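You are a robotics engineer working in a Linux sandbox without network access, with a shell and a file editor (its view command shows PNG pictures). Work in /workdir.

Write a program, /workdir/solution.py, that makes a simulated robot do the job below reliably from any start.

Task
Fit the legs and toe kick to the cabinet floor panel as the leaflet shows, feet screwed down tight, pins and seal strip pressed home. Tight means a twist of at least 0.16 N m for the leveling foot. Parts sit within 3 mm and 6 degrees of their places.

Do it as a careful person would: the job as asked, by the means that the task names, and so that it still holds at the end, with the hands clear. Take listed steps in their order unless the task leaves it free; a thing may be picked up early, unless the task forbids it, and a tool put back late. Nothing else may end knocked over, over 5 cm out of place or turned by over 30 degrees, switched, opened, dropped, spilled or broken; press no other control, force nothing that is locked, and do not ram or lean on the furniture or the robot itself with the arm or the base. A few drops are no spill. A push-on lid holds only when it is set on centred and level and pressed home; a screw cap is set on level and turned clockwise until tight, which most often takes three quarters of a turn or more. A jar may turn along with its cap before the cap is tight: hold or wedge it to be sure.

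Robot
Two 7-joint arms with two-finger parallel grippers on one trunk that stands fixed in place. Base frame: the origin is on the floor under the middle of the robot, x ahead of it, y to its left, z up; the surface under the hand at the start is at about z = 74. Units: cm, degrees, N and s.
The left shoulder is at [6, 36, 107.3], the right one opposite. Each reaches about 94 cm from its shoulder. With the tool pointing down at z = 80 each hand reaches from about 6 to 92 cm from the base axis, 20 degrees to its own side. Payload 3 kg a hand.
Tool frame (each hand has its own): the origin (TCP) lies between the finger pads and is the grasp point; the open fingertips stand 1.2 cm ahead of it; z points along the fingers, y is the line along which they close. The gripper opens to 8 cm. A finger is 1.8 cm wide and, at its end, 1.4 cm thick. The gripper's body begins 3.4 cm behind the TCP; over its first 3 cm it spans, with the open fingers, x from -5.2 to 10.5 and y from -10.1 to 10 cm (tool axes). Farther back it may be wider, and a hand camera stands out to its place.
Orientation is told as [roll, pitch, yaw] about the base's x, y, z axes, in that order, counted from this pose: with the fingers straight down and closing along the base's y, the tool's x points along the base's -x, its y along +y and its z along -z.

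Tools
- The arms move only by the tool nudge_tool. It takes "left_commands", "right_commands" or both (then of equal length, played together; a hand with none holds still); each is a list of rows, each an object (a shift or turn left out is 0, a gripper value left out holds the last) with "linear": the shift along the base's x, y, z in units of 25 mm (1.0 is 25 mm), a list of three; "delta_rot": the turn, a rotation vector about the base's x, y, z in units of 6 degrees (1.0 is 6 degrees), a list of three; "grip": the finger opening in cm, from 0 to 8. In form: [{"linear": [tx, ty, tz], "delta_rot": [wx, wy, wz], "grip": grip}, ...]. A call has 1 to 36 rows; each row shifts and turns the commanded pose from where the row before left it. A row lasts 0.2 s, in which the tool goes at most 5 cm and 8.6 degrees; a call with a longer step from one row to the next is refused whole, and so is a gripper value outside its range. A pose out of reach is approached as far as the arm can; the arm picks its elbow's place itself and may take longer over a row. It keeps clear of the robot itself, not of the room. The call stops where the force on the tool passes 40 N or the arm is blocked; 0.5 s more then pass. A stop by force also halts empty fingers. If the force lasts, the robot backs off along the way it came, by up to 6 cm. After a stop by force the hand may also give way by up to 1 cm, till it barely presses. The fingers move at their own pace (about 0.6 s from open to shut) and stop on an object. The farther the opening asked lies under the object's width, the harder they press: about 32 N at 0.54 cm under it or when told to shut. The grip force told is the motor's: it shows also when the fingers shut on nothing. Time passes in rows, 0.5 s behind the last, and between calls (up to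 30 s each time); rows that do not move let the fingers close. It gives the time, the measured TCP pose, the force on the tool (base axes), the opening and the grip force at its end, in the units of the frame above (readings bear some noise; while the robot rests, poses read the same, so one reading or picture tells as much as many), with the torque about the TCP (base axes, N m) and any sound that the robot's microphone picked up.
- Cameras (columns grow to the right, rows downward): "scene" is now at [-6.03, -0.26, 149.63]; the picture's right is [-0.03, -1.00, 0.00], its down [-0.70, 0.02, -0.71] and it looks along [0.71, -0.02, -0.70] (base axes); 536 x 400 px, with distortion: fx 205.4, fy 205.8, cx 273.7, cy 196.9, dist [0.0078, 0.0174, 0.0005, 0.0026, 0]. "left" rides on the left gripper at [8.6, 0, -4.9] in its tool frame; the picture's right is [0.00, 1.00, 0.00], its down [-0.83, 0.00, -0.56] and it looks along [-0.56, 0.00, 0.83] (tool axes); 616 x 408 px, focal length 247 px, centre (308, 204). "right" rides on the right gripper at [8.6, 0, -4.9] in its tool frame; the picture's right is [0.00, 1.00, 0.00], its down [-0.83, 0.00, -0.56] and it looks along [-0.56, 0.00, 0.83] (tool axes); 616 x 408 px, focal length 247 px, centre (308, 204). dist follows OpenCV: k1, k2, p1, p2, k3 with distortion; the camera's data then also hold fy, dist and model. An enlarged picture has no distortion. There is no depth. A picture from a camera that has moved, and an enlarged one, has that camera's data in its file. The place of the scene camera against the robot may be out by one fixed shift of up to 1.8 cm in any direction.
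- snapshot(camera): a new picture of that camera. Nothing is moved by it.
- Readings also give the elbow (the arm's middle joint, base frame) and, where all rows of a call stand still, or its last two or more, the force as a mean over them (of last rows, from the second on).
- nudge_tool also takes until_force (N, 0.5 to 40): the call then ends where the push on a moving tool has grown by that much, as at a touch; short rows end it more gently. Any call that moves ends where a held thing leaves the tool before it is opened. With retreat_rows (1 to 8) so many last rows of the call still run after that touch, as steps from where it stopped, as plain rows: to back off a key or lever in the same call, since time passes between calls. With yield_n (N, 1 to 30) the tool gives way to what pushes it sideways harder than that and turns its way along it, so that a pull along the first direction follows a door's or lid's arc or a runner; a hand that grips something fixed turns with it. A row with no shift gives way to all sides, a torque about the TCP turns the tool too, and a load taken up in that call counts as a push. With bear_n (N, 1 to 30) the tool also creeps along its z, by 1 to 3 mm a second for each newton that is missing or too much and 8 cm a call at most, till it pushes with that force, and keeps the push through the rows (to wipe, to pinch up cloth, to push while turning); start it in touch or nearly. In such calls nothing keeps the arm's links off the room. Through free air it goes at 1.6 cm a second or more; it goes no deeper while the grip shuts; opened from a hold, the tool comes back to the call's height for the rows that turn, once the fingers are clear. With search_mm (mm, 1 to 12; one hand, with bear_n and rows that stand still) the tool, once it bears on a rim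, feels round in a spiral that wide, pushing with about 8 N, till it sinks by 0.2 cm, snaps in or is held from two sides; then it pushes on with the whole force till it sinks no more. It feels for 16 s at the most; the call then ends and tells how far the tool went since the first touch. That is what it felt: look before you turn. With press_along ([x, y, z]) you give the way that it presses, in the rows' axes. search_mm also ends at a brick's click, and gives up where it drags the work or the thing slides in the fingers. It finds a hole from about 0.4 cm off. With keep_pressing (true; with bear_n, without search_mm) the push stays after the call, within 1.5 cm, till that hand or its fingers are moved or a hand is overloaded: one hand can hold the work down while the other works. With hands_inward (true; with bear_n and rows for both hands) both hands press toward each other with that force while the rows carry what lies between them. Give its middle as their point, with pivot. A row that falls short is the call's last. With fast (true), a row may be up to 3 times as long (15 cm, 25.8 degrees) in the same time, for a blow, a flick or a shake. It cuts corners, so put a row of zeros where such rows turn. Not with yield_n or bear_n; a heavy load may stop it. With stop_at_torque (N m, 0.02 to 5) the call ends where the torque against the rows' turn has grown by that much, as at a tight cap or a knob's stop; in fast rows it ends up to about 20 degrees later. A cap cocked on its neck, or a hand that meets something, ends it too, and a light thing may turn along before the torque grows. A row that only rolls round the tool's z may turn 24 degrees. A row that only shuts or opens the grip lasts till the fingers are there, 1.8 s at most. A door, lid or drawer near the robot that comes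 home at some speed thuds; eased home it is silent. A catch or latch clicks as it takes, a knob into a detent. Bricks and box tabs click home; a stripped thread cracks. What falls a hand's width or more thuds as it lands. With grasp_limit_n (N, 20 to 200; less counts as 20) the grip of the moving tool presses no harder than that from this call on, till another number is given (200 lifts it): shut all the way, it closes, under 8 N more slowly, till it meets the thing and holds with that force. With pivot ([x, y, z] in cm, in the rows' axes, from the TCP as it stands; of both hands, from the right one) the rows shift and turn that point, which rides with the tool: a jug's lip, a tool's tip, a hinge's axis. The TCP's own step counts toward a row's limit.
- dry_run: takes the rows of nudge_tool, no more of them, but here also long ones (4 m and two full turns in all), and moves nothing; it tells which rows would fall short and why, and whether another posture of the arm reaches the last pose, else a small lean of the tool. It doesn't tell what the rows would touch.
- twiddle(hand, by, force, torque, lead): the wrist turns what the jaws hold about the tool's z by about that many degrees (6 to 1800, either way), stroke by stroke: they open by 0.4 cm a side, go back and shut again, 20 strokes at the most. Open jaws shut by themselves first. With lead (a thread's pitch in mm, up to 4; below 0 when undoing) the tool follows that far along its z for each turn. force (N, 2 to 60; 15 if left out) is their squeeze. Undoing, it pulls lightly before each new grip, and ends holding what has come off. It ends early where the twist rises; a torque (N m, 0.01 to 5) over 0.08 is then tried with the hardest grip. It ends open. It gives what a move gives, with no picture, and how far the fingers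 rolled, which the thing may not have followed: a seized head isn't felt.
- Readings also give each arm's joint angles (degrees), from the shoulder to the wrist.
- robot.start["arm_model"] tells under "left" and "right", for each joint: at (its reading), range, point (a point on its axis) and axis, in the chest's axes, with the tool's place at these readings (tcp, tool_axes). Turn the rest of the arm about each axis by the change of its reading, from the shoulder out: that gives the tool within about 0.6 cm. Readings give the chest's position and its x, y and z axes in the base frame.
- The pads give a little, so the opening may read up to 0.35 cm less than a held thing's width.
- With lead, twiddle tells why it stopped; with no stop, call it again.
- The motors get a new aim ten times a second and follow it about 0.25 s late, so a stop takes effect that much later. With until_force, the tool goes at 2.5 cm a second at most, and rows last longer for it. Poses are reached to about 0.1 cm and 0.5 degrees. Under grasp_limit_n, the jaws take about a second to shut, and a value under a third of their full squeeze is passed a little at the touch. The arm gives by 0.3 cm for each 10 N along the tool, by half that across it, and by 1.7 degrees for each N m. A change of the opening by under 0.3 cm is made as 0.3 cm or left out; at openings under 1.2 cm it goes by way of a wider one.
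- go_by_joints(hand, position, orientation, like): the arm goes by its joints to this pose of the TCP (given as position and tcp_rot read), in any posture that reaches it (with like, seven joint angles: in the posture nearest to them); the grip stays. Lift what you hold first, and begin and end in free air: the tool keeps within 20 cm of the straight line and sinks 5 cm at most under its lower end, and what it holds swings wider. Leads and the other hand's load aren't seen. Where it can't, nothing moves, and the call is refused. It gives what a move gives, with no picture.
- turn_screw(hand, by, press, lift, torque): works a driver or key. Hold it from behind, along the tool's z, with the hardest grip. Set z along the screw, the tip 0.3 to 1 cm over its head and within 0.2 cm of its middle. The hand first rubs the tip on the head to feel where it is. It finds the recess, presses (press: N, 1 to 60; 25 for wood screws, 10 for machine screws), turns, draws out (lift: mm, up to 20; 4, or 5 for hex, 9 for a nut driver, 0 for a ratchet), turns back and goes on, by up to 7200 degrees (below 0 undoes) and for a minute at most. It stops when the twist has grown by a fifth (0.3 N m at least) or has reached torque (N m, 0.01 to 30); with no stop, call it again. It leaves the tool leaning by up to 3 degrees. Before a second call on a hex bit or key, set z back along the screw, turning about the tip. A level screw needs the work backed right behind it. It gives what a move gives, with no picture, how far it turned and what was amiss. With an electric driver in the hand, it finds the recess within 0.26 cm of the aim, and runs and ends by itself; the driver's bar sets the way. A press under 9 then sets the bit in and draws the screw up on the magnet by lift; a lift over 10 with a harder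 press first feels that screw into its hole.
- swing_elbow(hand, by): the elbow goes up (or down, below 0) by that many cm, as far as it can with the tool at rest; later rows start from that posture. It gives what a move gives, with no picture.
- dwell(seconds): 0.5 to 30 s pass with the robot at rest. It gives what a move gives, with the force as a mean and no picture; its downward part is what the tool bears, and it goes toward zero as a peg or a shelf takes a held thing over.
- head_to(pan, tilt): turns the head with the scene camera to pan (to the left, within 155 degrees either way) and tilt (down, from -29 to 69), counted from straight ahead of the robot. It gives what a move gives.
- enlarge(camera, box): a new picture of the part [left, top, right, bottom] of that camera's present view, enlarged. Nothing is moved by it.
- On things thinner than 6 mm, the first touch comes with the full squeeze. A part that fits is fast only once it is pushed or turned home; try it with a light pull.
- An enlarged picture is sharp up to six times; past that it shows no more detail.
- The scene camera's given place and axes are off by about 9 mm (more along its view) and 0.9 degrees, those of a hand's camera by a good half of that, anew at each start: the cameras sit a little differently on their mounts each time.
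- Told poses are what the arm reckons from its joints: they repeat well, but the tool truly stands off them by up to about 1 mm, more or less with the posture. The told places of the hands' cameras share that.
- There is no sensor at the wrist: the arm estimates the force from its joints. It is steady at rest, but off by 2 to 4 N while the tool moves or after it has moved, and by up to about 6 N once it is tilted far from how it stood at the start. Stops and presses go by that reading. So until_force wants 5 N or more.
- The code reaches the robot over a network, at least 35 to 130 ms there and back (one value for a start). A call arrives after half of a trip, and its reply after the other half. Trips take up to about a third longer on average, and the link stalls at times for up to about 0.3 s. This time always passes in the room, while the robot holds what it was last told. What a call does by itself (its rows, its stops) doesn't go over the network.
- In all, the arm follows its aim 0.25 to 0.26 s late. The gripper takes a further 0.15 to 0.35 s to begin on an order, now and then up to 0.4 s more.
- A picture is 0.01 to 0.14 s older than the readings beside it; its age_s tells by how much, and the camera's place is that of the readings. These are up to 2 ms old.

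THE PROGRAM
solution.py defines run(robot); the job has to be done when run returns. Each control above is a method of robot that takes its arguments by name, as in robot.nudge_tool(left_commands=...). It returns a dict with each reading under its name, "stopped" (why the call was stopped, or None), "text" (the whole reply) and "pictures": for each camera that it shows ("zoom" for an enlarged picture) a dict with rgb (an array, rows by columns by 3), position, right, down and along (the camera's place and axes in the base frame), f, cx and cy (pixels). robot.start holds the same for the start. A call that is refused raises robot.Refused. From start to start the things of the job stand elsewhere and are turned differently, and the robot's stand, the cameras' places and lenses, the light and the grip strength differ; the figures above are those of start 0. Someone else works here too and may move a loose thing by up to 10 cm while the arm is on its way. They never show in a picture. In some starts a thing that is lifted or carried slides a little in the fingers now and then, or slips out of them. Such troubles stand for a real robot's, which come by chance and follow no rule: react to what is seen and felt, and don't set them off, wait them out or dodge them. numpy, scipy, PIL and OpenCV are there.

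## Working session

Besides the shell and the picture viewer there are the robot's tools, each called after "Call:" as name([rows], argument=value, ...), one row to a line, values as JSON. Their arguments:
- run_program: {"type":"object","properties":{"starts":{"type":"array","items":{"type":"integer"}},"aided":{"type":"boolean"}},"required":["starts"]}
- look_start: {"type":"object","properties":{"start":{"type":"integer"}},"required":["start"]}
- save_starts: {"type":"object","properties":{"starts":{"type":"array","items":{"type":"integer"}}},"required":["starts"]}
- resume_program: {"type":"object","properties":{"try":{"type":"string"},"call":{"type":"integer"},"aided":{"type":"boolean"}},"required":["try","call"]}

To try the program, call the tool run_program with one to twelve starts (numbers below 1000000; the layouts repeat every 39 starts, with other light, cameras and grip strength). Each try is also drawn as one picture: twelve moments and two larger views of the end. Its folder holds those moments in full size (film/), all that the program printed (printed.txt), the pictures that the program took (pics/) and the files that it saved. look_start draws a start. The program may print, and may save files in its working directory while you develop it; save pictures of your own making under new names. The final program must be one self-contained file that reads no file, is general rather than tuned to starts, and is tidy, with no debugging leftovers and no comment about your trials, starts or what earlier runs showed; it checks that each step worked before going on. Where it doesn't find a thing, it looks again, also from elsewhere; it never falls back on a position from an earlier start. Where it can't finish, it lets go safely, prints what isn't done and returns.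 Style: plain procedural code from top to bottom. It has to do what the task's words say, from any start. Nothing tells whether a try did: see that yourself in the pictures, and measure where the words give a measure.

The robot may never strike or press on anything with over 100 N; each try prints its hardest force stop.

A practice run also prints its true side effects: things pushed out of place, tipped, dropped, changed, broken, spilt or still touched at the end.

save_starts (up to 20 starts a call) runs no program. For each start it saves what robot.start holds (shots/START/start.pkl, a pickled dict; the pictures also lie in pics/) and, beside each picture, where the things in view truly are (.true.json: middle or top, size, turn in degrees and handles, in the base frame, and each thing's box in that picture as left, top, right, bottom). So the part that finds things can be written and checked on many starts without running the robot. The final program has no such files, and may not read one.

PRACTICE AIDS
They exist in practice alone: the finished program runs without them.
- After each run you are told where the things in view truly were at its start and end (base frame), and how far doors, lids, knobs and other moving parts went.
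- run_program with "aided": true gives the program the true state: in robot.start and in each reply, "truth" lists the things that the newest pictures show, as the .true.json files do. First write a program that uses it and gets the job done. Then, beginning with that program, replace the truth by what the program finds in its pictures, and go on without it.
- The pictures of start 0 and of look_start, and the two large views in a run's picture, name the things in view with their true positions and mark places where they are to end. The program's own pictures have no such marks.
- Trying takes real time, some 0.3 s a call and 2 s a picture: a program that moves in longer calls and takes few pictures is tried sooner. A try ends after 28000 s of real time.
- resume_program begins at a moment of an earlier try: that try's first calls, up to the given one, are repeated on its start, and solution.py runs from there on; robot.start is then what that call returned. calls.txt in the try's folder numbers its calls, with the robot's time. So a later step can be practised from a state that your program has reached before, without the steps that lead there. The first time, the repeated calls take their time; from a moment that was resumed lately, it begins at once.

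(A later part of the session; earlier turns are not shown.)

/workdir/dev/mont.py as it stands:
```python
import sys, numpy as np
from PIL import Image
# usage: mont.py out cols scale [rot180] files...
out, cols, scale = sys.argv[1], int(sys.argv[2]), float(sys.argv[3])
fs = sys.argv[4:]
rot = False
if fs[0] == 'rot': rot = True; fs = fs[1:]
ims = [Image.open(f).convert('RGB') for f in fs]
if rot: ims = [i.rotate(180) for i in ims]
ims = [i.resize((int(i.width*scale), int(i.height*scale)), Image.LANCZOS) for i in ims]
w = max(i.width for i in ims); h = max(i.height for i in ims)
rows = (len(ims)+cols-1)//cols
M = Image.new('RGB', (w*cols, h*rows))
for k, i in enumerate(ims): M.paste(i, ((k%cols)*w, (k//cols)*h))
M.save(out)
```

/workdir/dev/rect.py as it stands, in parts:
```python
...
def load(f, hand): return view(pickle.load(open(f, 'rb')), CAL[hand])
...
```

View /workdir/start0/pics/000_scene.png

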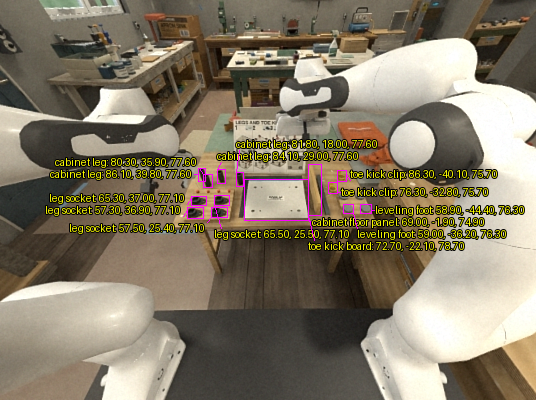

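```bash
cd /workdir && ls runs runs/003_start0 runs/004_start0 runs/005_start0 runs/007_start0 runs/008_start0 pics | head -220 | tr '\n' ' '; python3 dev/mont.py /tmp/m.png 2 1.0 runs/005_start0/l0.png runs/005_start0/l1.png runs/005_start0/l2.png runs/005_start0/r0.png runs/005_start0/r1.png runs/005_start0/r2.png
```

```text
pics:  runs: 002_start1 003_start0 004_start0 005_start0 006_start0 007_start0 008_start0 009_start1 009_start10 009_start11 009_start12 009_start2 009_start3 009_start4 009_start5 009_start6 009_start7 009_start8 009_start9  runs/003_start0: calls.txt film film.png leaf.pkl leaf.png leaf0.pkl leaf0.png leaf1.pkl leaf1.png leaf2.pkl leaf2.png leaf3.pkl leaf3.png pics printed.txt scene_all.pkl scene_all.png scene_leaf.pkl scene_leaf.png solution.py  runs/004_start0: calls.txt film film.png leaf.pkl leaf.png leaf00.pkl leaf00.png leaf01.pkl leaf01.png leaf02.pkl leaf02.png leaf10.pkl leaf10.png leaf11.pkl leaf11.png leaf12.pkl leaf12.png leaf20.pkl leaf20.png leaf21.pkl leaf21.png leaf22.pkl leaf22.png pics printed.txt solution.py  runs/005_start0: brA.pkl brA.png brB.pkl brB.png calls.txt clipA.pkl clipA.png clipA2.pkl clipA2.png clipB.pkl clipB.png film film.png foot.pkl foot.png l0.pkl l0.png l1.pkl l1.png l2.pkl l2.png leaf.pkl leaf.png leaf00.pkl leaf00.png leaf01.pkl leaf01.png leaf02.pkl leaf02.png leaf03.pkl leaf03.png leaf10.pkl leaf10.png leaf11.pkl leaf11.png leaf12.pkl leaf12.png leaf13.pkl leaf13.png leaf20.pkl leaf20.png leaf21.pkl leaf21.png leaf22.pkl leaf22.png leaf23.pkl leaf23.png leg.pkl leg.png leg2.pkl leg2.png pics pin.pkl pin.png printed.txt r0.pkl r0.png r1.pkl r1.png r2.pkl r2.png sealend.pkl sealend.png sock.pkl sock.png solution.py  runs/007_start0: calls.txt film film.png leg_grasp.pkl leg_grasp.png leg_held.pkl leg_held.png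 leg_left.pkl leg_left.png leg_right.pkl leg_right.png leg_right2.pkl leg_right2.png leg_top.pkl leg_top.png pics pin_grasp.pkl pin_grasp.png pin_held.pkl pin_held.png pin_left.pkl pin_left.png pin_right.pkl pin_right.png pin_right2.pkl pin_right2.png pin_top.pkl pin_top.png printed.txt rview.pkl rview.png sock_grasp.pkl sock_grasp.png sock_held.pkl sock_held.png sock_left.pkl sock_left.png sock_right.pkl sock_right.png sock_right2.pkl sock_right2.png sock_top.pkl sock_top.png solution.py  runs/008_start0: board_end.pkl board_end.png board_grasp.pkl board_grasp.png board_held.pkl board_held.png board_side.pkl board_side.png board_sideA.pkl board_sideA.png board_sideB.pkl board_sideB.png board_top.pkl board_top.png brk.pkl brk.png brk2.pkl brk2.png calls.txt clip_grasp.pkl clip_grasp.png clip_hand.pkl clip_hand.png clip_hand2.pkl clip_hand2.png clip_held.pkl clip_held.png clip_side.pkl clip_side.png clip_side2.pkl clip_side2.png clip_top.pkl 
```

View /tmp/m.png

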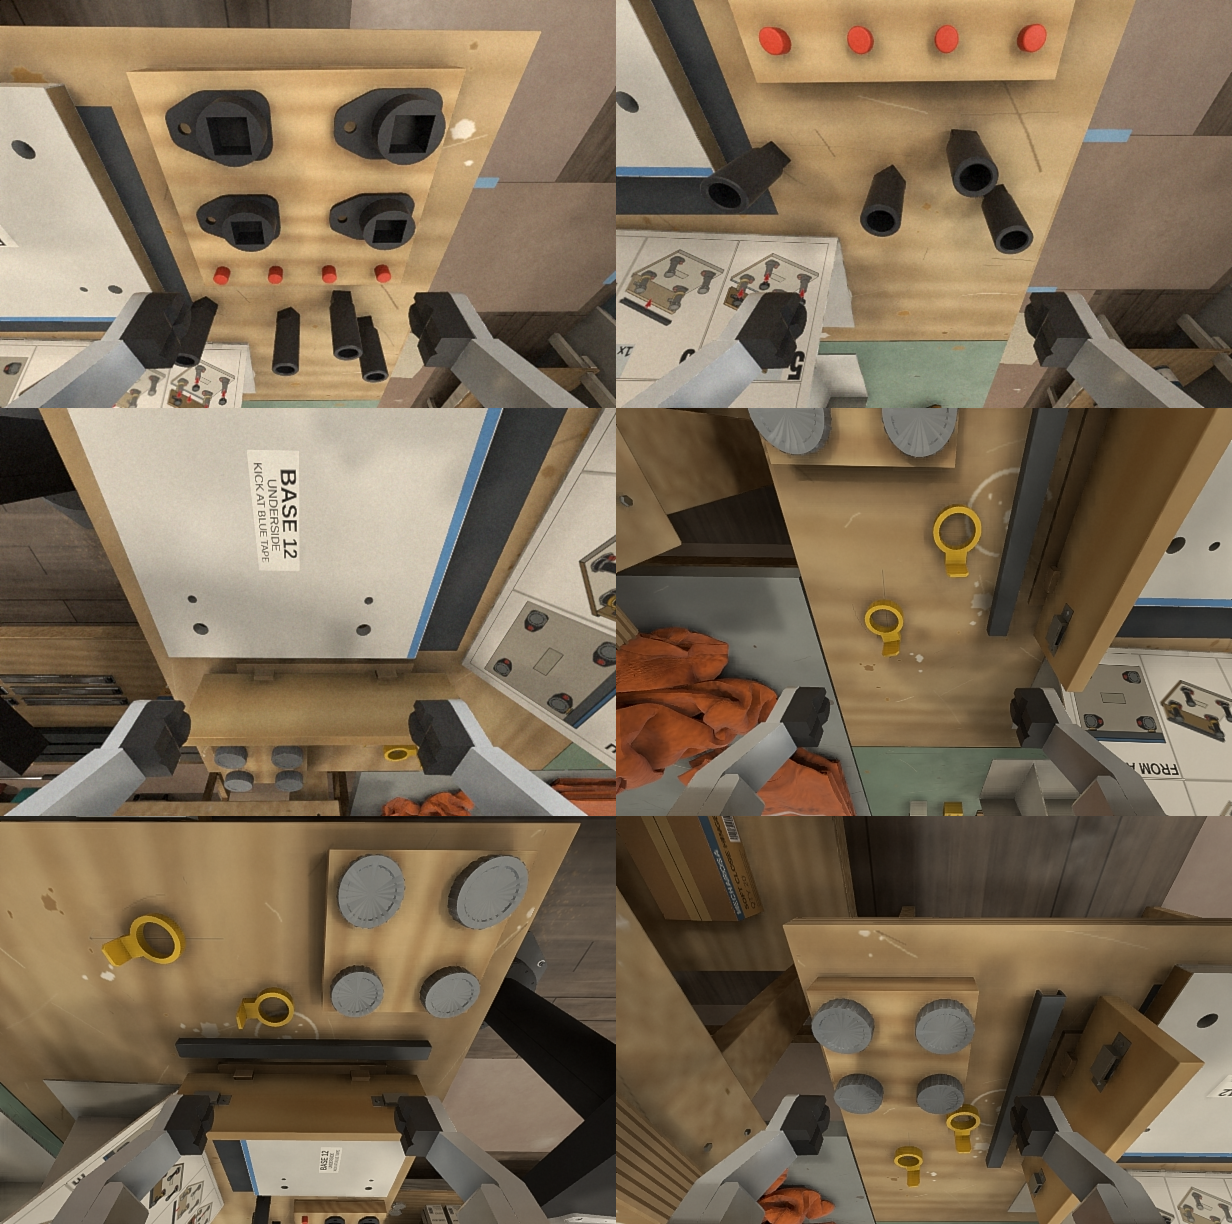

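```bash
cd /workdir && python3 dev/mont.py /tmp/m.png 4 0.75 rot runs/005_start0/leaf23.png runs/005_start0/leaf22.png runs/005_start0/leaf21.png runs/005_start0/leaf20.png runs/005_start0/leaf13.png runs/005_start0/leaf12.png runs/005_start0/leaf11.png runs/005_start0/leaf10.png runs/005_start0/leaf03.png runs/005_start0/leaf02.png runs/005_start0/leaf01.png runs/005_start0/leaf00.png; python3 -c "
from PIL import Image
print(Image.open('/tmp/m.png').size)"
```

```text
(1848, 918)
```

View /tmp/m.png

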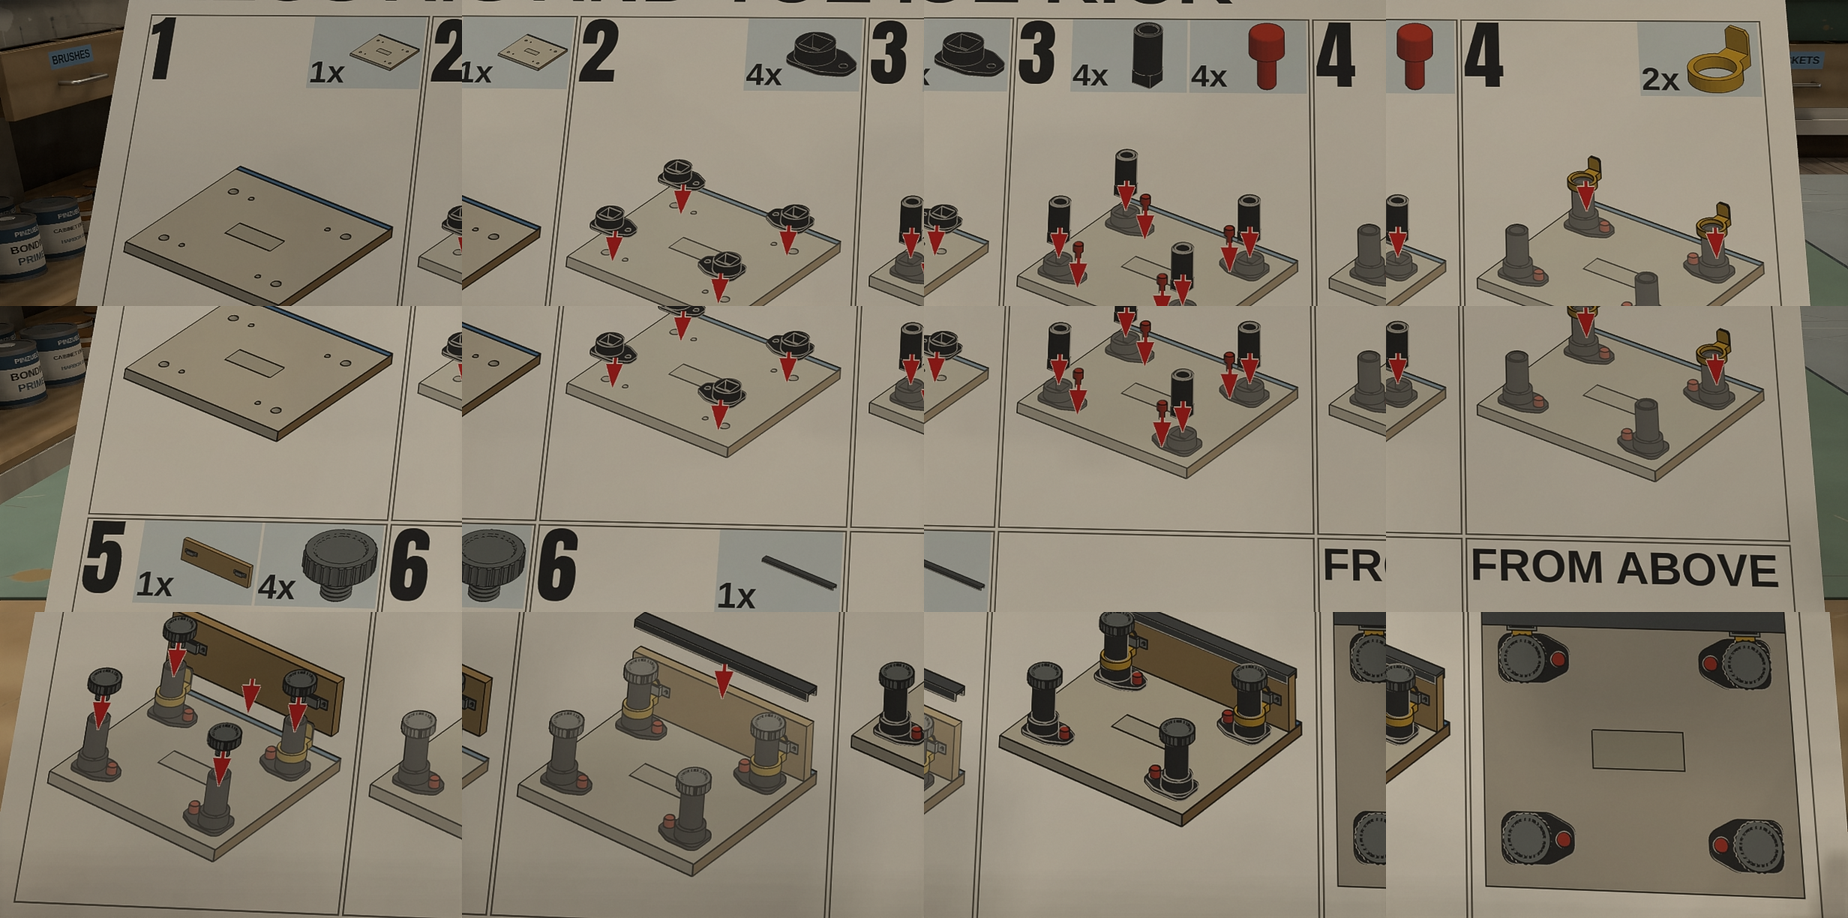

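```bash
cd /workdir && python3 - <<'E'
import pickle, numpy as np, glob
np.set_printoptions(precision=6,suppress=True,linewidth=200)
s=pickle.load(open('shots/0/start.pkl','rb'))
print([k for k in s])
p=s['pictures']['left']; print({k:v for k,v in p.items() if k!='rgb'})
print(s['arm_model']['left'])
for f in sorted(glob.glob('runs/006_start0/cal_left_*.pkl'))[:15:2]:
    p=pickle.load(open(f,'rb')); g=p['rgb'].reshape(-1,3).astype(float)
    print(f[-14:], np.percentile(g,[50,95],axis=0).ravel(), p['rgb'][375:385,40:50].mean((0,1)))
E
grep -l "left the tool" runs/009_start*/printed.txt; grep -h -B1 -A1 "left the tool" runs/009_start*/printed.txt; head -30 runs/009_start1/calls.txt | cut -c1-200; python3 -c "
import numpy, scipy, cv2, sys; print(numpy.__version__, scipy.__version__, cv2.__version__, sys.version)"
```

```text
['stopped', 'text', 'time', 'left_position', 'left_tcp_rot', 'left_contact_force', 'left_torque', 'left_opening', 'left_finger_force', 'left_joint angles', 'left_elbow', 'right_position', 'right_tcp_rot', 'right_contact_force', 'right_torque', 'right_opening', 'right_finger_force', 'right_joint angles', 'right_elbow', 'chest position', 'chest axes', 'head pan, tilt', 'pictures', 'arm_model']
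{'position': array([ 33.67,  32.27, 112.91]), 'right': array([ 0.0017,  1.    , -0.0008]), 'down': array([ 0.8276, -0.0009,  0.5614]), 'along': array([ 0.5614, -0.0016, -0.8276]), 'f': 247.0, 'cx': 308.0, 'cy': 204.0, 'age_s': 0.042}
{'at': [3.44, -33.15, 2.23, 149.33, 1.44, 63.92, 4.62], 'range': [[-164.0, 164.0], [-99.0, 99.0], [-164.0, 164.0], [6.0, 174.0], [-164.0, 164.0], [-33.0, 179.0], [-209.0, 119.0]], 'point': [[6.0, 36.0, 0.0], [6.0, 36.0, 0.0], [-11.25, 37.04, 26.46], [-4.38, 36.3, 30.96], [33.57, 32.98, 21.42], [33.57, 32.98, 21.42], [42.32, 32.25, 10.7]], 'axis': [[0.0, 0.0, -1.0], [0.06, 0.9982, 0.0], [0.5459, -0.0328, -0.8372], [0.0925, 0.9955, 0.0213], [-0.8943, 0.0736, 0.4413], [0.0815, 0.9967, -0.0012], [0.002, 0.001, 1.0]], 'slides': [False, False, False, False, False, False, False], 'tcp': [42.3, 32.24, 0.7], 'tool_axes': [[-1.0, 0.0009, 0.002], [0.0008, 1.0, -0.001], [-0.002, -0.001, -1.0]]}
al_left_00.pkl [154. 128.  94. 210. 200. 181.] [155.39 128.62 111.5 ]
al_left_02.pkl [120. 105.  81. 193. 183. 165.] [116.43 106.2   94.12]
al_left_04.pkl [128. 106.  77. 192. 182. 166.] [136.95 131.52 123.94]
al_left_06.pkl [124. 108.  81. 187. 177. 161.] [131.74 131.45 128.11]
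al_left_08.pkl [158. 139. 121. 209. 198. 179.] [149.28 135.52 115.99]
al_left_10.pkl [136. 112.  83. 189. 179. 163.] [150.56 140.23 124.54]
al_left_12.pkl [155. 130. 101. 216. 205. 186.] [129.15 121.45 107.29]
al_left_14.pkl [147. 127. 103. 183. 174. 157.] [135.8  130.24 117.98]
runs/009_start1/printed.txt
runs/009_start12/printed.txt
runs/009_start5/printed.txt
runs/009_start6/printed.txt
runs/009_start8/printed.txt
5 leg socket t 118.1 open 4.1 4.1 33.0 shift [ 0.06 -0.03  0.05] 0 
stopped stopped in row 2 (left hand): the held thing left the tool; the commanded pose is now the measured one
6 cabinet leg t 142.5 open 3.15 0.0 25.6 shift [28.92 26.91 -9.68] 90 SLIP
--
stopped stopped in row 9 (left hand): the held thing left the tool; the commanded pose is now the measured one
1 leg socket t 17.3 open 4.09 0.0 18.0 shift [-1.01  8.91 -9.12] 0 SLIP
--
6 locking pin t 142.8 open 1.39 1.39 32.6 shift [-0.01  0.01  0.04] 0 
stopped stopped in row 5 (left hand): the held thing left the tool; the commanded pose is now the measured one
LOST locking pin 151.1
--
4 cabinet leg t 89.3 open 3.2 3.2 35.0 shift [ 0.03  0.08 -0.01] 0 
stopped stopped in row 5 (left hand): the held thing left the tool; the commanded pose is now the measured one
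LOST cabinet leg 95.4
--
1 leg socket t 17.7 open 4.11 4.11 31.7 shift [-0.01 -0.02  0.04] 0 
stopped stopped in row 5 (left hand): the held thing left the tool; the commanded pose is now the measured one
LOST leg socket 23.9
1 1.4 s nudge_tool
2 2.5 s nudge_tool
3 2.6 s snapshot
4 3.6 s nudge_tool
5 5.6 s nudge_tool
6 7.3 s nudge_tool
7 7.4 s snapshot
8 8.8 s nudge_tool
9 10.0 s nudge_tool
10 12.2 s nudge_tool
11 13.2 s nudge_tool
12 16.8 s dwell
13 16.9 s snapshot
14 17.8 s nudge_tool
15 20.1 s nudge_tool
16 21.4 s nudge_tool
17 23.6 s nudge_tool
18 24.8 s nudge_tool
19 26.0 s nudge_tool
20 27.2 s nudge_tool
21 27.3 s snapshot
22 28.3 s nudge_tool
23 30.1 s nudge_tool
24 31.8 s nudge_tool
25 31.9 s snapshot
26 33.5 s nudge_tool
27 34.7 s nudge_tool
28 37.3 s nudge_tool
29 38.9 s nudge_tool
30 42.5 s dwell
2.3.5 1.16.1 4.12.0 3.13.15 (main, Aug  5 2026, 12:25:43) [GCC 15.3.0]
```

```bash
cd /workdir && python3 dev/mont.py /tmp/m.png 3 0.9 runs/007_start0/sock_held.png runs/007_start0/pin_held.png runs/007_start0/leg_held.png runs/008_start0/foot_held.png runs/008_start0/clip_held.png runs/008_start0/board_held.png runs/009_start1/07_b.png runs/009_start5/07_b.png runs/009_start6/05_b.png runs/009_start8/02_b.png runs/009_start12/01_b.png runs/008_start0/brk.png
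```

```text
(no output)
```

View /tmp/m.png

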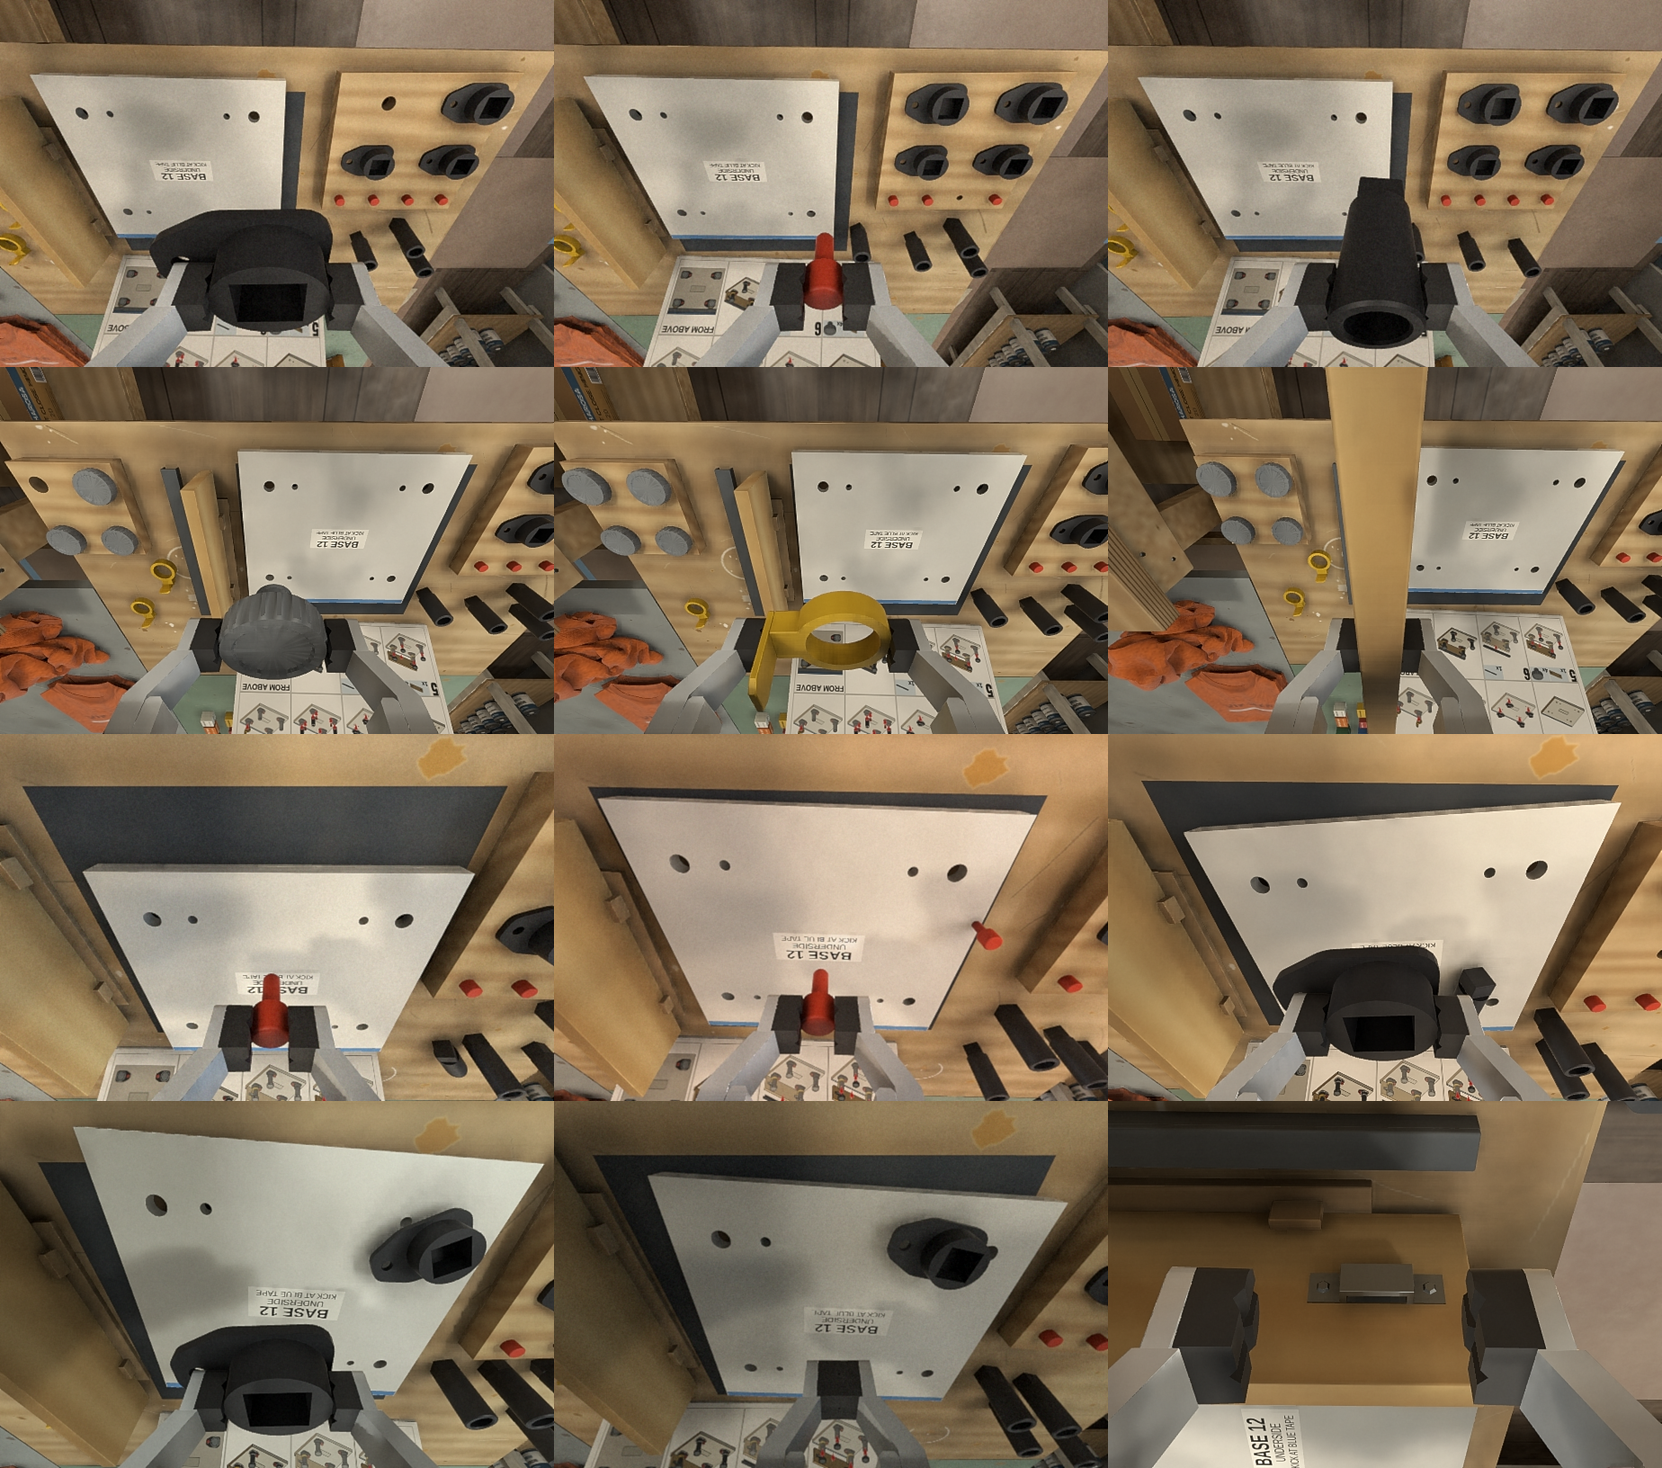

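```bash
mkdir -p /workdir/src && cd /workdir/src && cat > a_geo.py <<'E'
"""Fits sockets, pins, legs, clips, feet, toe kick and seal strip to a cabinet floor panel.

Lengths are in cm, angles in degrees, poses are 4 x 4 matrices in the base frame.
Each part is a small solid model whose outline is fitted to the hand cameras' pictures.
"""
import cv2
import numpy as np
from scipy.ndimage import gaussian_filter1d, map_coordinates, maximum_filter1d
from scipy.optimize import least_squares
from scipy.spatial import ConvexHull
from scipy.spatial.transform import Rotation
from scipy.special import expit
import pickle, time, os  #DEV

HANDS = ('left', 'right')
TABLE = 74.0
UP = np.array([0.0, 0.0, 1.0])
inv = np.linalg.inv
norm = np.linalg.norm


# ---------------------------------------------------------------- poses

def shift(x=0.0, y=0.0, z=0.0):
    pose = np.eye(4)
    pose[:3, 3] = x, y, z
    return pose


def turn(x=0.0, y=0.0, z=0.0):
    """The pose for a rotation vector."""
    pose = np.eye(4)
    pose[:3, :3] = Rotation.from_rotvec([x, y, z], degrees=True).as_matrix()
    return pose


def rotation_of(pose):
    return Rotation.from_matrix(pose[:3, :3]).as_rotvec(degrees=True)


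def apply(pose, points):
    return np.asarray(points, float) @ pose[:3, :3].T + pose[:3, 3]


def wrap(angle, period=360.0):
    return (angle + period / 2) % period - period / 2


def heading(vector):
    return np.degrees(np.arctan2(vector[1], vector[0]))


def lean_of(pose):
    return np.degrees(np.arccos(np.clip(pose[2, 2], -1, 1)))


def unit(vectors):
    return vectors / (norm(vectors, axis=-1, keepdims=True) + 1e-12)


# ---------------------------------------------------------------- models of the parts

def circle(radius, x=0.0, y=0.0, start=0.0, end=360.0, count=32):
    a = np.radians(np.linspace(start, end, count, endpoint=end - start < 360))
    return np.c_[x + radius * np.cos(a), y + radius * np.sin(a)]


def rectangle(x0, x1, y0, y1):
    return np.array([[x0, y0], [x1, y0], [x1, y1], [x0, y1]], float)


def planes_of(points):
    return np.unique(ConvexHull(points).equations.round(6), axis=0)


def along_sides(outline, spacing):
    """Points along a polygon, with the side's direction and the length that each stands for."""
    rows = []
    for a, b in zip(outline, np.roll(outline, -1, 0)):
        count = max(1, round(norm(b - a) / spacing))
        rows += [[*(a + (b - a) * (k + 0.5) / count), *unit(b - a), norm(b - a) / count] for k in range(count)]
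    return np.array(rows)


def build(colour, prisms, holes=(), spacing=0.25):
    """A model made of upright prisms (outline, bottom, top) and hole rims (outline, height, facing).

    Each edge row holds a point, its tangent, the normals of the two faces that meet there,
    the length it stands for, and 1 where the edge is sharp (0 on a curved wall).
    """
    edges, solids, skin = [], [], []
    for outline, low, high in prisms:
        corners = np.array([[*p, z] for p in outline for z in (low, high)])
        solids.append(planes_of(corners))
        for x, y, tx, ty, length in along_sides(outline, spacing):
            for z, facing in ((low, -1), (high, 1)):
                edges.append([x, y, z, tx, ty, 0, ty, -tx, 0, 0, 0, facing, length, 1])
        sides = unit(np.roll(outline, -1, 0) - outline)
        count = max(1, round((high - low) / spacing))
        for p, a, b in zip(outline, np.roll(sides, 1, 0), sides):
            for z in low + (high - low) * (np.arange(count) + 0.5) / count:
                edges.append([*p, z, 0, 0, 1, a[1], -a[0], 0, b[1], -b[0], 0, (high - low) / count, a @ b < 0.7])
        skin.append(corners)
    for outline, z, facing in holes:
        for x, y, tx, ty, length in along_sides(outline, 0.25):
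            edges.append([x, y, z, tx, ty, 0, 0, 0, facing, 0, 0, facing, length, 1])
    corners = np.vstack(skin)
    middle = (corners.min(0) + corners.max(0)) / 2
    return dict(colour=colour, edges=np.array(edges, float), solids=solids, pieces=skin, corners=corners,
                middle=middle, radius=norm(corners - middle, axis=1).max())


BIG_HOLES = [(x, y) for x in (-9.7, 7.3) for y in (11.2, -11.2)]
TAB = 3.6
FLANGE = np.vstack([circle(1.0, -1.4, 1.4, 90, 180, 6), circle(1.0, -1.4, -1.4, 180, 270, 6),
                    [[1.7, -2.4], [2.2, -2.27]], circle(1.0, 3.7, -0.5, -63, 0, 5),
                    circle(1.0, 3.7, 0.5, 0, 63, 5), [[2.2, 2.27], [1.7, 2.4]]])

MODELS = {
    'panel': build('white', [(rectangle(-14, 14, -15.25, 15.25), -1.8, 0)],
                   [(circle(0.75, x, y), 0, 1) for x, y in BIG_HOLES]
                   + [(circle(0.41, x, y - TAB * np.sign(y), count=16), 0, 1) for x, y in BIG_HOLES], 1.0),
    'socket': build('black', [(circle(0.73, count=20), -1.1, 0), (FLANGE, 0, 0.5), (circle(2.075), 0.5, 2.2)],
                    [(rectangle(-1.225, 1.225, -1.225, 1.225), 2.2, 1), (circle(0.42, TAB, count=16), 0.5, 1),
                     (circle(0.42, TAB, count=16), 0, -1)]),
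    'pin': build('red', [(circle(0.39, count=20), -1.8, 0), (circle(0.75), 0, 1.2)], spacing=0.12),
    'leg': build('black', [(rectangle(-1.2, 1.2, -1.2, 1.2), 0, 1.8), (circle(1.6), 1.8, 7.2)],
                 [(circle(1.05), 7.2, 1)]),
    'clip': build('yellow', [(circle(2.15), 0, 1.2), (rectangle(1.9, 3.0, -1, 1), 0, 1.2),
                             (rectangle(3.0, 3.3, -1, 1), 0, 3.4)],
                  [(circle(1.65), 1.2, 1), (circle(1.65), 0, -1)]),
    'foot': build('grey', [(circle(1.0, count=24), -2.0, 0), (circle(2.375), 0, 1.4)]),
    'board': build('wood', [(rectangle(-0.8, 0.8, -15.25, 15.25), 0, 8.3)]
                   + [(rectangle(-1.6, -0.8, y - 1.5, y + 1.5), 3.55, 4.95) for y in (11.2, -11.2)], spacing=0.5),
    'seal': build('black', [(rectangle(-1.05, 1.05, -15.25, 15.25), 0, 1.2)], spacing=0.5),
}
E
cat > b_vis.py <<'E'


# ---------------------------------------------------------------- pictures

def make_view(picture, camera, cast, blockers=()):
    """A picture with its camera's pose, its colours relative to white, and the solids that hide things in it."""
    rgb = picture['rgb'].astype(np.float32) / cast
    soft = cv2.GaussianBlur(rgb, (0, 0), 0.7)
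    white = np.percentile(soft.mean(2), 95)
    total = soft.sum(2) + 0.12 * white
    return dict(rgb=rgb / white, light=soft.mean(2) / white, red=(soft[..., 0] - soft[..., 1]) / total,
                yellow=(soft[..., 1] - soft[..., 2]) / total, camera=camera, f=picture['f'],
                centre=np.array([picture['cx'], picture['cy']]) - 0.5, blockers=list(blockers), cache={})


def project(view, points):
    d = (points - view['camera'][:3, 3]) @ view['camera'][:3, :3]
    return view['centre'] + view['f'] * d[..., :2] / np.maximum(d[..., 2:], 0.5)


def onto_plane(view, pixels, z):
    rays = np.c_[(pixels - view['centre']) / view['f'], np.ones(len(pixels))] @ view['camera'][:3, :3].T
    return view['camera'][:3, 3] + rays * (z - view['camera'][2, 3]) / np.minimum(rays[:, 2:], -1e-3)


def in_picture(view, pixels, border=3):
    height, width = view['light'].shape
    return ((pixels > border) & (pixels < [width - 1 - border, height - 1 - border])).all(-1)


def sample(image, pixels):
    return map_coordinates(image, [pixels[..., 1], pixels[..., 0]], order=1, mode='nearest')


def colour_map(view, colour):
    """How well each pixel agrees with a colour, from 0 to 1."""
    if colour not in view['cache']:
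        light, red, yellow = view['light'], view['red'], view['yellow']
        plain = expit((0.045 - abs(red)) / 0.008) * expit((0.055 - abs(yellow)) / 0.01)
        view['cache'][colour] = {
            'black': lambda: plain * expit((0.42 - light) / 0.03),
            'grey': lambda: plain * expit((light - 0.2) / 0.03) * expit((0.9 - light) / 0.04),
            'white': lambda: plain * expit((light - 0.45) / 0.05),
            'red': lambda: expit((red - 0.17) / 0.025),
            'yellow': lambda: expit((yellow - 0.19) / 0.02) * expit((0.22 - red) / 0.02),
            'wood': lambda: expit((red - 0.025) / 0.008) * expit((yellow - 0.03) / 0.01),
        }[colour]()
    return view['cache'][colour]


def hidden(points, eye, solids):
    """Which points lie in or behind one of the convex solids, seen from the eye."""
    result = np.zeros(len(points), bool)
    for planes in solids:
        height = points @ planes[:, :3].T + planes[:, 3] + 0.02
        rate = (eye - points) @ planes[:, :3].T
        crossing = -height / np.where(abs(rate) < 1e-9, 1e-9, rate)
        enter = np.where(rate < 0, crossing, 0).max(1)
        leave = np.where(rate >= 0, crossing, 1).min(1)
        result |= np.maximum(enter, 0) < np.minimum(leave, 1)
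    return result


def placed_solids(solids, pose):
    return [planes @ inv(pose) for planes in solids]


def contour(model, pose, view, blockers=()):
    """The model's edges that show in a view: points, pixels, normals, weights, and which are its outline."""
    edges = model['edges']
    eye = apply(inv(pose), view['camera'][:3, 3])
    sight = unit(eye - edges[:, :3])
    first, second = (sight * edges[:, 6:9]).sum(1), (sight * edges[:, 9:12]).sum(1)
    rim = (first > 0) != (second > 0)
    keep = np.flatnonzero(rim | ((np.minimum(first, second) > 0.2) & (edges[:, 13] > 0)))
    keep = keep[~hidden(edges[keep, :3], eye, model['solids'])]
    edges, rim = edges[keep], rim[keep]
    points = apply(pose, edges[:, :3])
    pixels = project(view, points)
    tangent = (project(view, apply(pose, edges[:, :3] + 0.01 * edges[:, 3:6])) - pixels) / 0.01
    outward = project(view, apply(pose, edges[:, :3] + 0.01 * (edges[:, 6:9] + edges[:, 9:12]))) - pixels
    normal = unit(tangent[:, ::-1] * [1, -1])
    normal *= np.where((normal * outward).sum(1) < 0, -1, 1)[:, None]
    weight = np.minimum(norm(tangent, axis=1) * edges[:, 12] / 4, 1.0)
    keep = in_picture(view, pixels) & ((points - view['camera'][:3, 3]) @ view['camera'][:3, 2] > 2)
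    keep[keep] = ~hidden(points[keep], view['camera'][:3, 3], [*view['blockers'], *blockers])
    return points[keep], pixels[keep], normal[keep], weight[keep], rim[keep]


STEP = 0.5


def edge_profiles(view, colour, pixels, normal, rim, span):
    """Edge strength (0 to 1) at peaks along each normal, and each peak's exact offset in pixels."""
    offsets = STEP * np.arange(-span - 6, span + 7)
    lines = pixels[:, None] + offsets[:, None] * normal[:, None]
    across = normal[:, None, ::-1] * [1, -1]
    values = np.stack([sum(sample(view['rgb'][..., c], lines + k * across) for k in (-1.2, 0, 1.2)) / 3
                       for c in range(3)], -1)
    slope = norm(gaussian_filter1d(values, 1.5, axis=1, order=1), axis=2) / STEP / np.sqrt(3)
    level = 0.006 + 0.022 * gaussian_filter1d(values.mean(2), 3, axis=1)
    a, b, c = slope[:, 5:-7], slope[:, 6:-6], slope[:, 7:-5]
    strength = ((b >= a) & (b > c)) * b ** 2 / (b ** 2 + level[:, 6:-6] ** 2)
    inside = sample(colour_map(view, colour), lines[:, 2:-10])
    strength *= np.where(rim[:, None], 0.25 + 0.75 * inside, 1.0)
    return strength, offsets[6:-6] + STEP * np.clip(0.5 * (a - c) / np.minimum(a - 2 * b + c, -1e-9), -0.5, 0.5)


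def moved(model, pose, twist):
    """The pose after a shift and a turn about the model's middle."""
    middle = apply(pose, model['middle'])
    return shift(*(middle + twist[:3])) @ turn(*twist[3:]) @ shift(*-middle) @ pose


def measure_edges(model, pose, views, reach, blockers):
    """Edge profiles of all views, with how each edge moves in the picture for a twist of the pose."""
    parts = []
    for view in views:
        points, pixels, normal, weight, rim = contour(model, pose, view, blockers)
        arm = points - apply(pose, model['middle'])
        pull = np.stack([((project(view, points + 0.01 * axis) - pixels) * normal).sum(1) / 0.01
                         for axis in np.eye(3)], 1)
        parts.append((view, pixels, normal, rim, weight, np.c_[pull, np.radians(np.cross(arm, pull))]))
    weight, motion = np.concatenate([p[4] for p in parts]), np.vstack([p[5] for p in parts])
    span = int(np.clip(norm(motion * reach, axis=1).max(initial=0) + 3, 3, 40) / STEP)
    found = [edge_profiles(view, model['colour'], *rest[:3], span) for view, *rest in parts]
    rim = np.concatenate([p[3] for p in parts])
    return (np.vstack([f[0] for f in found]), np.vstack([f[1] for f in found]), motion,
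            weight * np.where(rim, 1.0, 0.6), span)


SCATTER = np.random.default_rng(0).normal(size=(1200, 6))


def fit(kind, pose, views, doubt, blockers=(), axes=np.eye(3)):
    """Fits a model to the edges in the views; gives the pose and the share of its edges that were found.

    doubt tells how far off the pose may be: three shifts and three turns, along the given axes.
    """
    model = MODELS[kind]
    frame = np.kron(np.eye(2), axes) * np.maximum(doubt, 1e-4)
    reach = norm(frame, axis=1)
    strength, _, motion, weight, span = measure_edges(model, pose, views, 2.5 * reach, blockers)
    if weight.sum() < 4:
        return pose, 0.0
    motion = motion @ frame / STEP
    rows = np.arange(len(weight))[:, None]
    best = np.zeros(6)
    for scale in (1.0, 0.5, 0.25, 0.1):
        blur = max(1.2, 0.3 * scale * np.median(norm(motion, axis=1)))
        soft = gaussian_filter1d(maximum_filter1d(strength, 2 * int(blur) + 1, axis=1), blur / 2, axis=1)
        trials = np.vstack([best, best + scale * SCATTER])
        cells = np.clip(np.rint(motion @ trials.T).astype(int) + span, 0, 2 * span)
        best = trials[(weight @ soft[rows, cells] / weight.sum() - 0.004 * (trials ** 2).sum(1)).argmax()]
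    for width in (1.5, 1.0, 0.7):
        strength, offset, motion, weight, _ = measure_edges(
            model, moved(model, pose, frame @ best), views, np.zeros(6), blockers)
        if weight.sum() < 4:
            return pose, 0.0
        motion, change = motion @ frame, np.zeros(6)
        for _ in range(4):
            agree = strength * np.exp(-0.5 * ((offset - (motion @ change)[:, None]) / width) ** 2)
            rows = np.arange(len(weight)), agree.argmax(1)
            trust = weight * agree[rows]
            change = np.linalg.solve(motion.T * trust @ motion + np.eye(6), motion.T * trust @ offset[rows] - best)
        best = best + change
    return moved(model, pose, frame @ best), trust.sum() / weight.sum()
E
cat > ../dev/off.py <<'E'
# offline helpers
import sys, glob
exec(open('/workdir/src/a_geo.py').read()); exec(open('/workdir/src/b_vis.py').read())
np.set_printoptions(precision=3,suppress=True,linewidth=200)
X = pickle.load(open('/workdir/dev/cal0.pkl','rb'))
def load0(f, hand):
    p = pickle.load(open('/workdir/runs/'+f+'.pkl','rb'))
    cam = np.eye(4); cam[:3,:3] = Rotation.from_matrix(np.array([p['right'],p['down'],p['along']]).T).as_matrix(); cam[:3,3]=p['position']
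    c = X[:6] if hand=='left' else X[6:12]
    cam = cam @ shift(*c[:3]) @ turn(*np.degrees(c[3:]))
    if hand=='right': cam[:3,3] -= X[29:32]
    cam[2,3] += 75.8 - X[28]
    v = make_view(p, cam, np.array([1.05,1,0.89]) if hand=='left' else np.array([1.05,1,0.9])); v['raw']=p['rgb']; v['pic']=p
    return v
def overlay(v, items, size=420, label=''):
    us = [contour(MODELS[k], T, v) for k,T in items]
    allp = np.vstack([u[1] for u in us])
    if len(allp)==0: return np.zeros((size,size,3),np.uint8)
    c = (allp.min(0)+allp.max(0))/2; h = (allp.max(0)-allp.min(0)).max()/2*1.15+4
    s = size/(2*h); A = np.array([[s,0,size/2-s*c[0]],[0,s,size/2-s*c[1]]])
    im = cv2.warpAffine(v['raw'], A, (size,size), flags=cv2.INTER_CUBIC)
    im = (255*(im/255.)**0.6).astype(np.uint8)
    for P,uv,n,w,rim in us:
        for q,r in zip(uv,rim):
            cv2.circle(im, tuple(np.rint((A@[*q,1])*8).astype(int)), 8, (0,255,0) if r else (0,200,255), -1, cv2.LINE_AA, 3)
    cv2.putText(im,label,(3,14),0,0.45,(255,0,255),1)
    return im
def tile(ims, cols, out='/tmp/m.png'):
    h = max(i.shape[0] for i in ims); w = max(i.shape[1] for i in ims)
    M = np.zeros((h*((len(ims)+cols-1)//cols), w*cols, 3), np.uint8)
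    for k,i in enumerate(ims): M[k//cols*h:k//cols*h+i.shape[0], k%cols*w:k%cols*w+i.shape[1]] = i
    cv2.imwrite(out, M[...,::-1])
def desc(T): return '%s yaw %.2f lean %.2f' % (T[:3,3].round(3), heading(T[:3,0]), lean_of(T))
E
cd /workdir && ls runs/008_start0/*.pkl | xargs -n1 basename | tr '\n' ' '; python3 - <<'E'
import json
seen=set()
for c in ('scene','left','right'):
  for t in json.load(open('/workdir/shots/0/pics/000_%s.true.json'%c))['things']:
    k=(t['name'],tuple(t['centre']))
    if k not in seen: seen.add(k); print(t['name'],t['centre'],t['size'],t['yaw'])
E
```

```text
board_end.pkl board_grasp.pkl board_held.pkl board_side.pkl board_sideA.pkl board_sideB.pkl board_top.pkl brk.pkl brk2.pkl clip_grasp.pkl clip_hand.pkl clip_hand2.pkl clip_held.pkl clip_side.pkl clip_side2.pkl clip_top.pkl foot_grasp.pkl foot_hand.pkl foot_hand2.pkl foot_held.pkl foot_side.pkl foot_side2.pkl foot_top.pkl seal_end.pkl cabinet floor panel [69.0, -1.9, 74.9] [30.5, 28.0, 1.8] -91.0
leg socket [57.3, 36.9, 77.1] [7.1, 4.8, 3.3] -89.0
cabinet leg [86.1, 39.8, 77.6] [3.2, 3.2, 7.2] -75.0
leg socket [57.5, 25.4, 77.1] [7.1, 4.8, 3.3] -89.0
cabinet leg [80.3, 35.9, 77.6] [3.2, 3.2, 7.2] -95.0
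leg socket [65.3, 37.0, 77.1] [7.1, 4.8, 3.3] -89.0
cabinet leg [84.1, 29.0, 77.6] [3.2, 3.2, 7.2] -58.0
leg socket [65.5, 25.5, 77.1] [7.1, 4.8, 3.3] -89.0
cabinet leg [81.8, 18.0, 77.6] [3.2, 3.2, 7.2] -57.0
toe kick clip [76.3, -32.8, 75.7] [4.3, 5.4, 3.4] -88.0
toe kick clip [86.3, -40.1, 75.7] [4.3, 5.4, 3.4] -77.0
toe kick board [72.7, -22.1, 78.7] [30.5, 2.4, 8.3] 0.0
locking pin [72.3, 39.2, 76.3] [1.5, 1.5, 3.0] -89.0
leveling foot [59.0, -36.2, 76.3] [4.8, 4.8, 3.4] -90.0
locking pin [72.4, 33.7, 76.3] [1.5, 1.5, 3.0] -89.0
leveling foot [58.9, -44.4, 76.3] [4.8, 4.8, 3.4] -90.0
```

```bash
cd /workdir/dev && cat > t1.py <<'E'
from off import *
ims=[]
def t(kind, T, files, doubt=(.3,.3,.1,.5,.5,4)):
    vs=[load0(f,h) for f,h in files]
    t0=time.time(); T2,s=fit(kind,T,vs,np.array(doubt)); print(kind,[f[-10:] for f,h in files],desc(T2),'s %.2f'%s,'%.2fs'%(time.time()-t0))
    ims.append(overlay(vs[0],[(kind,T2)],label=files[0][0]))
    return T2
L=lambda *n:[('005_start0/'+x,'left') for x in n]
R=lambda *n:[('005_start0/'+x,'right') for x in n]
t('socket',shift(57.5,26.5,76.6)@turn(z=-86),L('l0'))
t('socket',shift(57.5,26.5,76.6)@turn(z=-86),L('sock'))
t('socket',shift(57.5,26.5,76.6)@turn(z=-86),[('007_start0/sock_top','left')])
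t('socket',shift(57.5,26.5,76.6)@turn(z=-86),[('007_start0/sock_grasp','left')])
t('leg',shift(84.3,29.2,74)@turn(z=-52),L('l1'))
t('leg',shift(84.3,29.2,74)@turn(z=-52),L('leg'))
t('leg',shift(84.3,29.2,74)@turn(z=-52),L('l0'))
t('pin',shift(72.2,33.9,76.6),L('l0'))
t('pin',shift(72.2,33.9,76.6),L('pin'))
t('clip',shift(75.8,-32.9,74),R('clipA'))
t('clip',shift(75.8,-32.9,74),R('r0'))
t('foot',shift(59.2,-36.3,76.6),R('r1'))
t('foot',shift(59.2,-36.3,76.6),R('foot'))
t('board',shift(72.7,-21.7,74.6)@turn(z=90),R('r1','r2','r0'),(.3,.3,.1,.5,.5,1))
t('panel',shift(69,-1.9,75.8),L('l2'),(.3,.3,.1,.05,.05,1))
t('seal',shift(72.7,-27,74)@turn(z=90),R('r1','r2','r0'),(1,.5,.1,.5,.5,1))
tile(ims,4)
E
python3 t1.py
```

```text
socket ['_start0/l0'] [57.298 26.518 76.64 ] yaw -89.19 lean 0.23 s 0.69 0.04s
socket ['tart0/sock'] [57.282 26.546 76.722] yaw -89.12 lean 0.52 s 0.54 0.05s
socket ['0/sock_top'] [57.307 26.525 76.681] yaw -89.19 lean 0.79 s 0.53 0.05s
socket ['sock_grasp'] [57.253 26.599 76.665] yaw -88.68 lean 0.28 s 0.51 0.04s
leg ['_start0/l1'] [83.971 28.954 73.912] yaw -51.73 lean 0.12 s 0.55 0.02s
leg ['start0/leg'] [84.127 28.956 73.993] yaw -57.48 lean 0.09 s 0.37 0.03s
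leg ['_start0/l0'] [84.142 28.975 73.888] yaw -52.44 lean 0.09 s 0.53 0.02s
pin ['_start0/l0'] [72.201 33.741 76.574] yaw -0.01 lean 0.01 s 0.59 0.02s
pin ['start0/pin'] [72.44  33.757 76.379] yaw -0.09 lean 0.11 s 0.48 0.02s
clip ['art0/clipA'] [ 75.404 -32.877  74.084] yaw 2.09 lean 0.08 s 0.59 0.04s
clip ['_start0/r0'] [ 75.45  -32.844  74.028] yaw 2.18 lean 0.12 s 0.74 0.03s
foot ['_start0/r1'] [ 58.769 -36.193  76.545] yaw 0.09 lean 0.31 s 0.58 0.02s
foot ['tart0/foot'] [ 58.917 -36.235  76.458] yaw -2.30 lean 0.86 s 0.60 0.02s
board ['_start0/r1', '_start0/r2', '_start0/r0'] [ 72.639 -21.598  74.511] yaw 89.99 lean 0.18 s 0.55 0.13s
panel ['_start0/l2'] [68.836 -1.861 75.815] yaw -0.55 lean 0.01 s 0.67 0.03s
seal ['_start0/r1', '_start0/r2', '_start0/r0'] [ 72.348 -26.88   73.985] yaw 89.66 lean 0.07 s 0.66 0.09s
```

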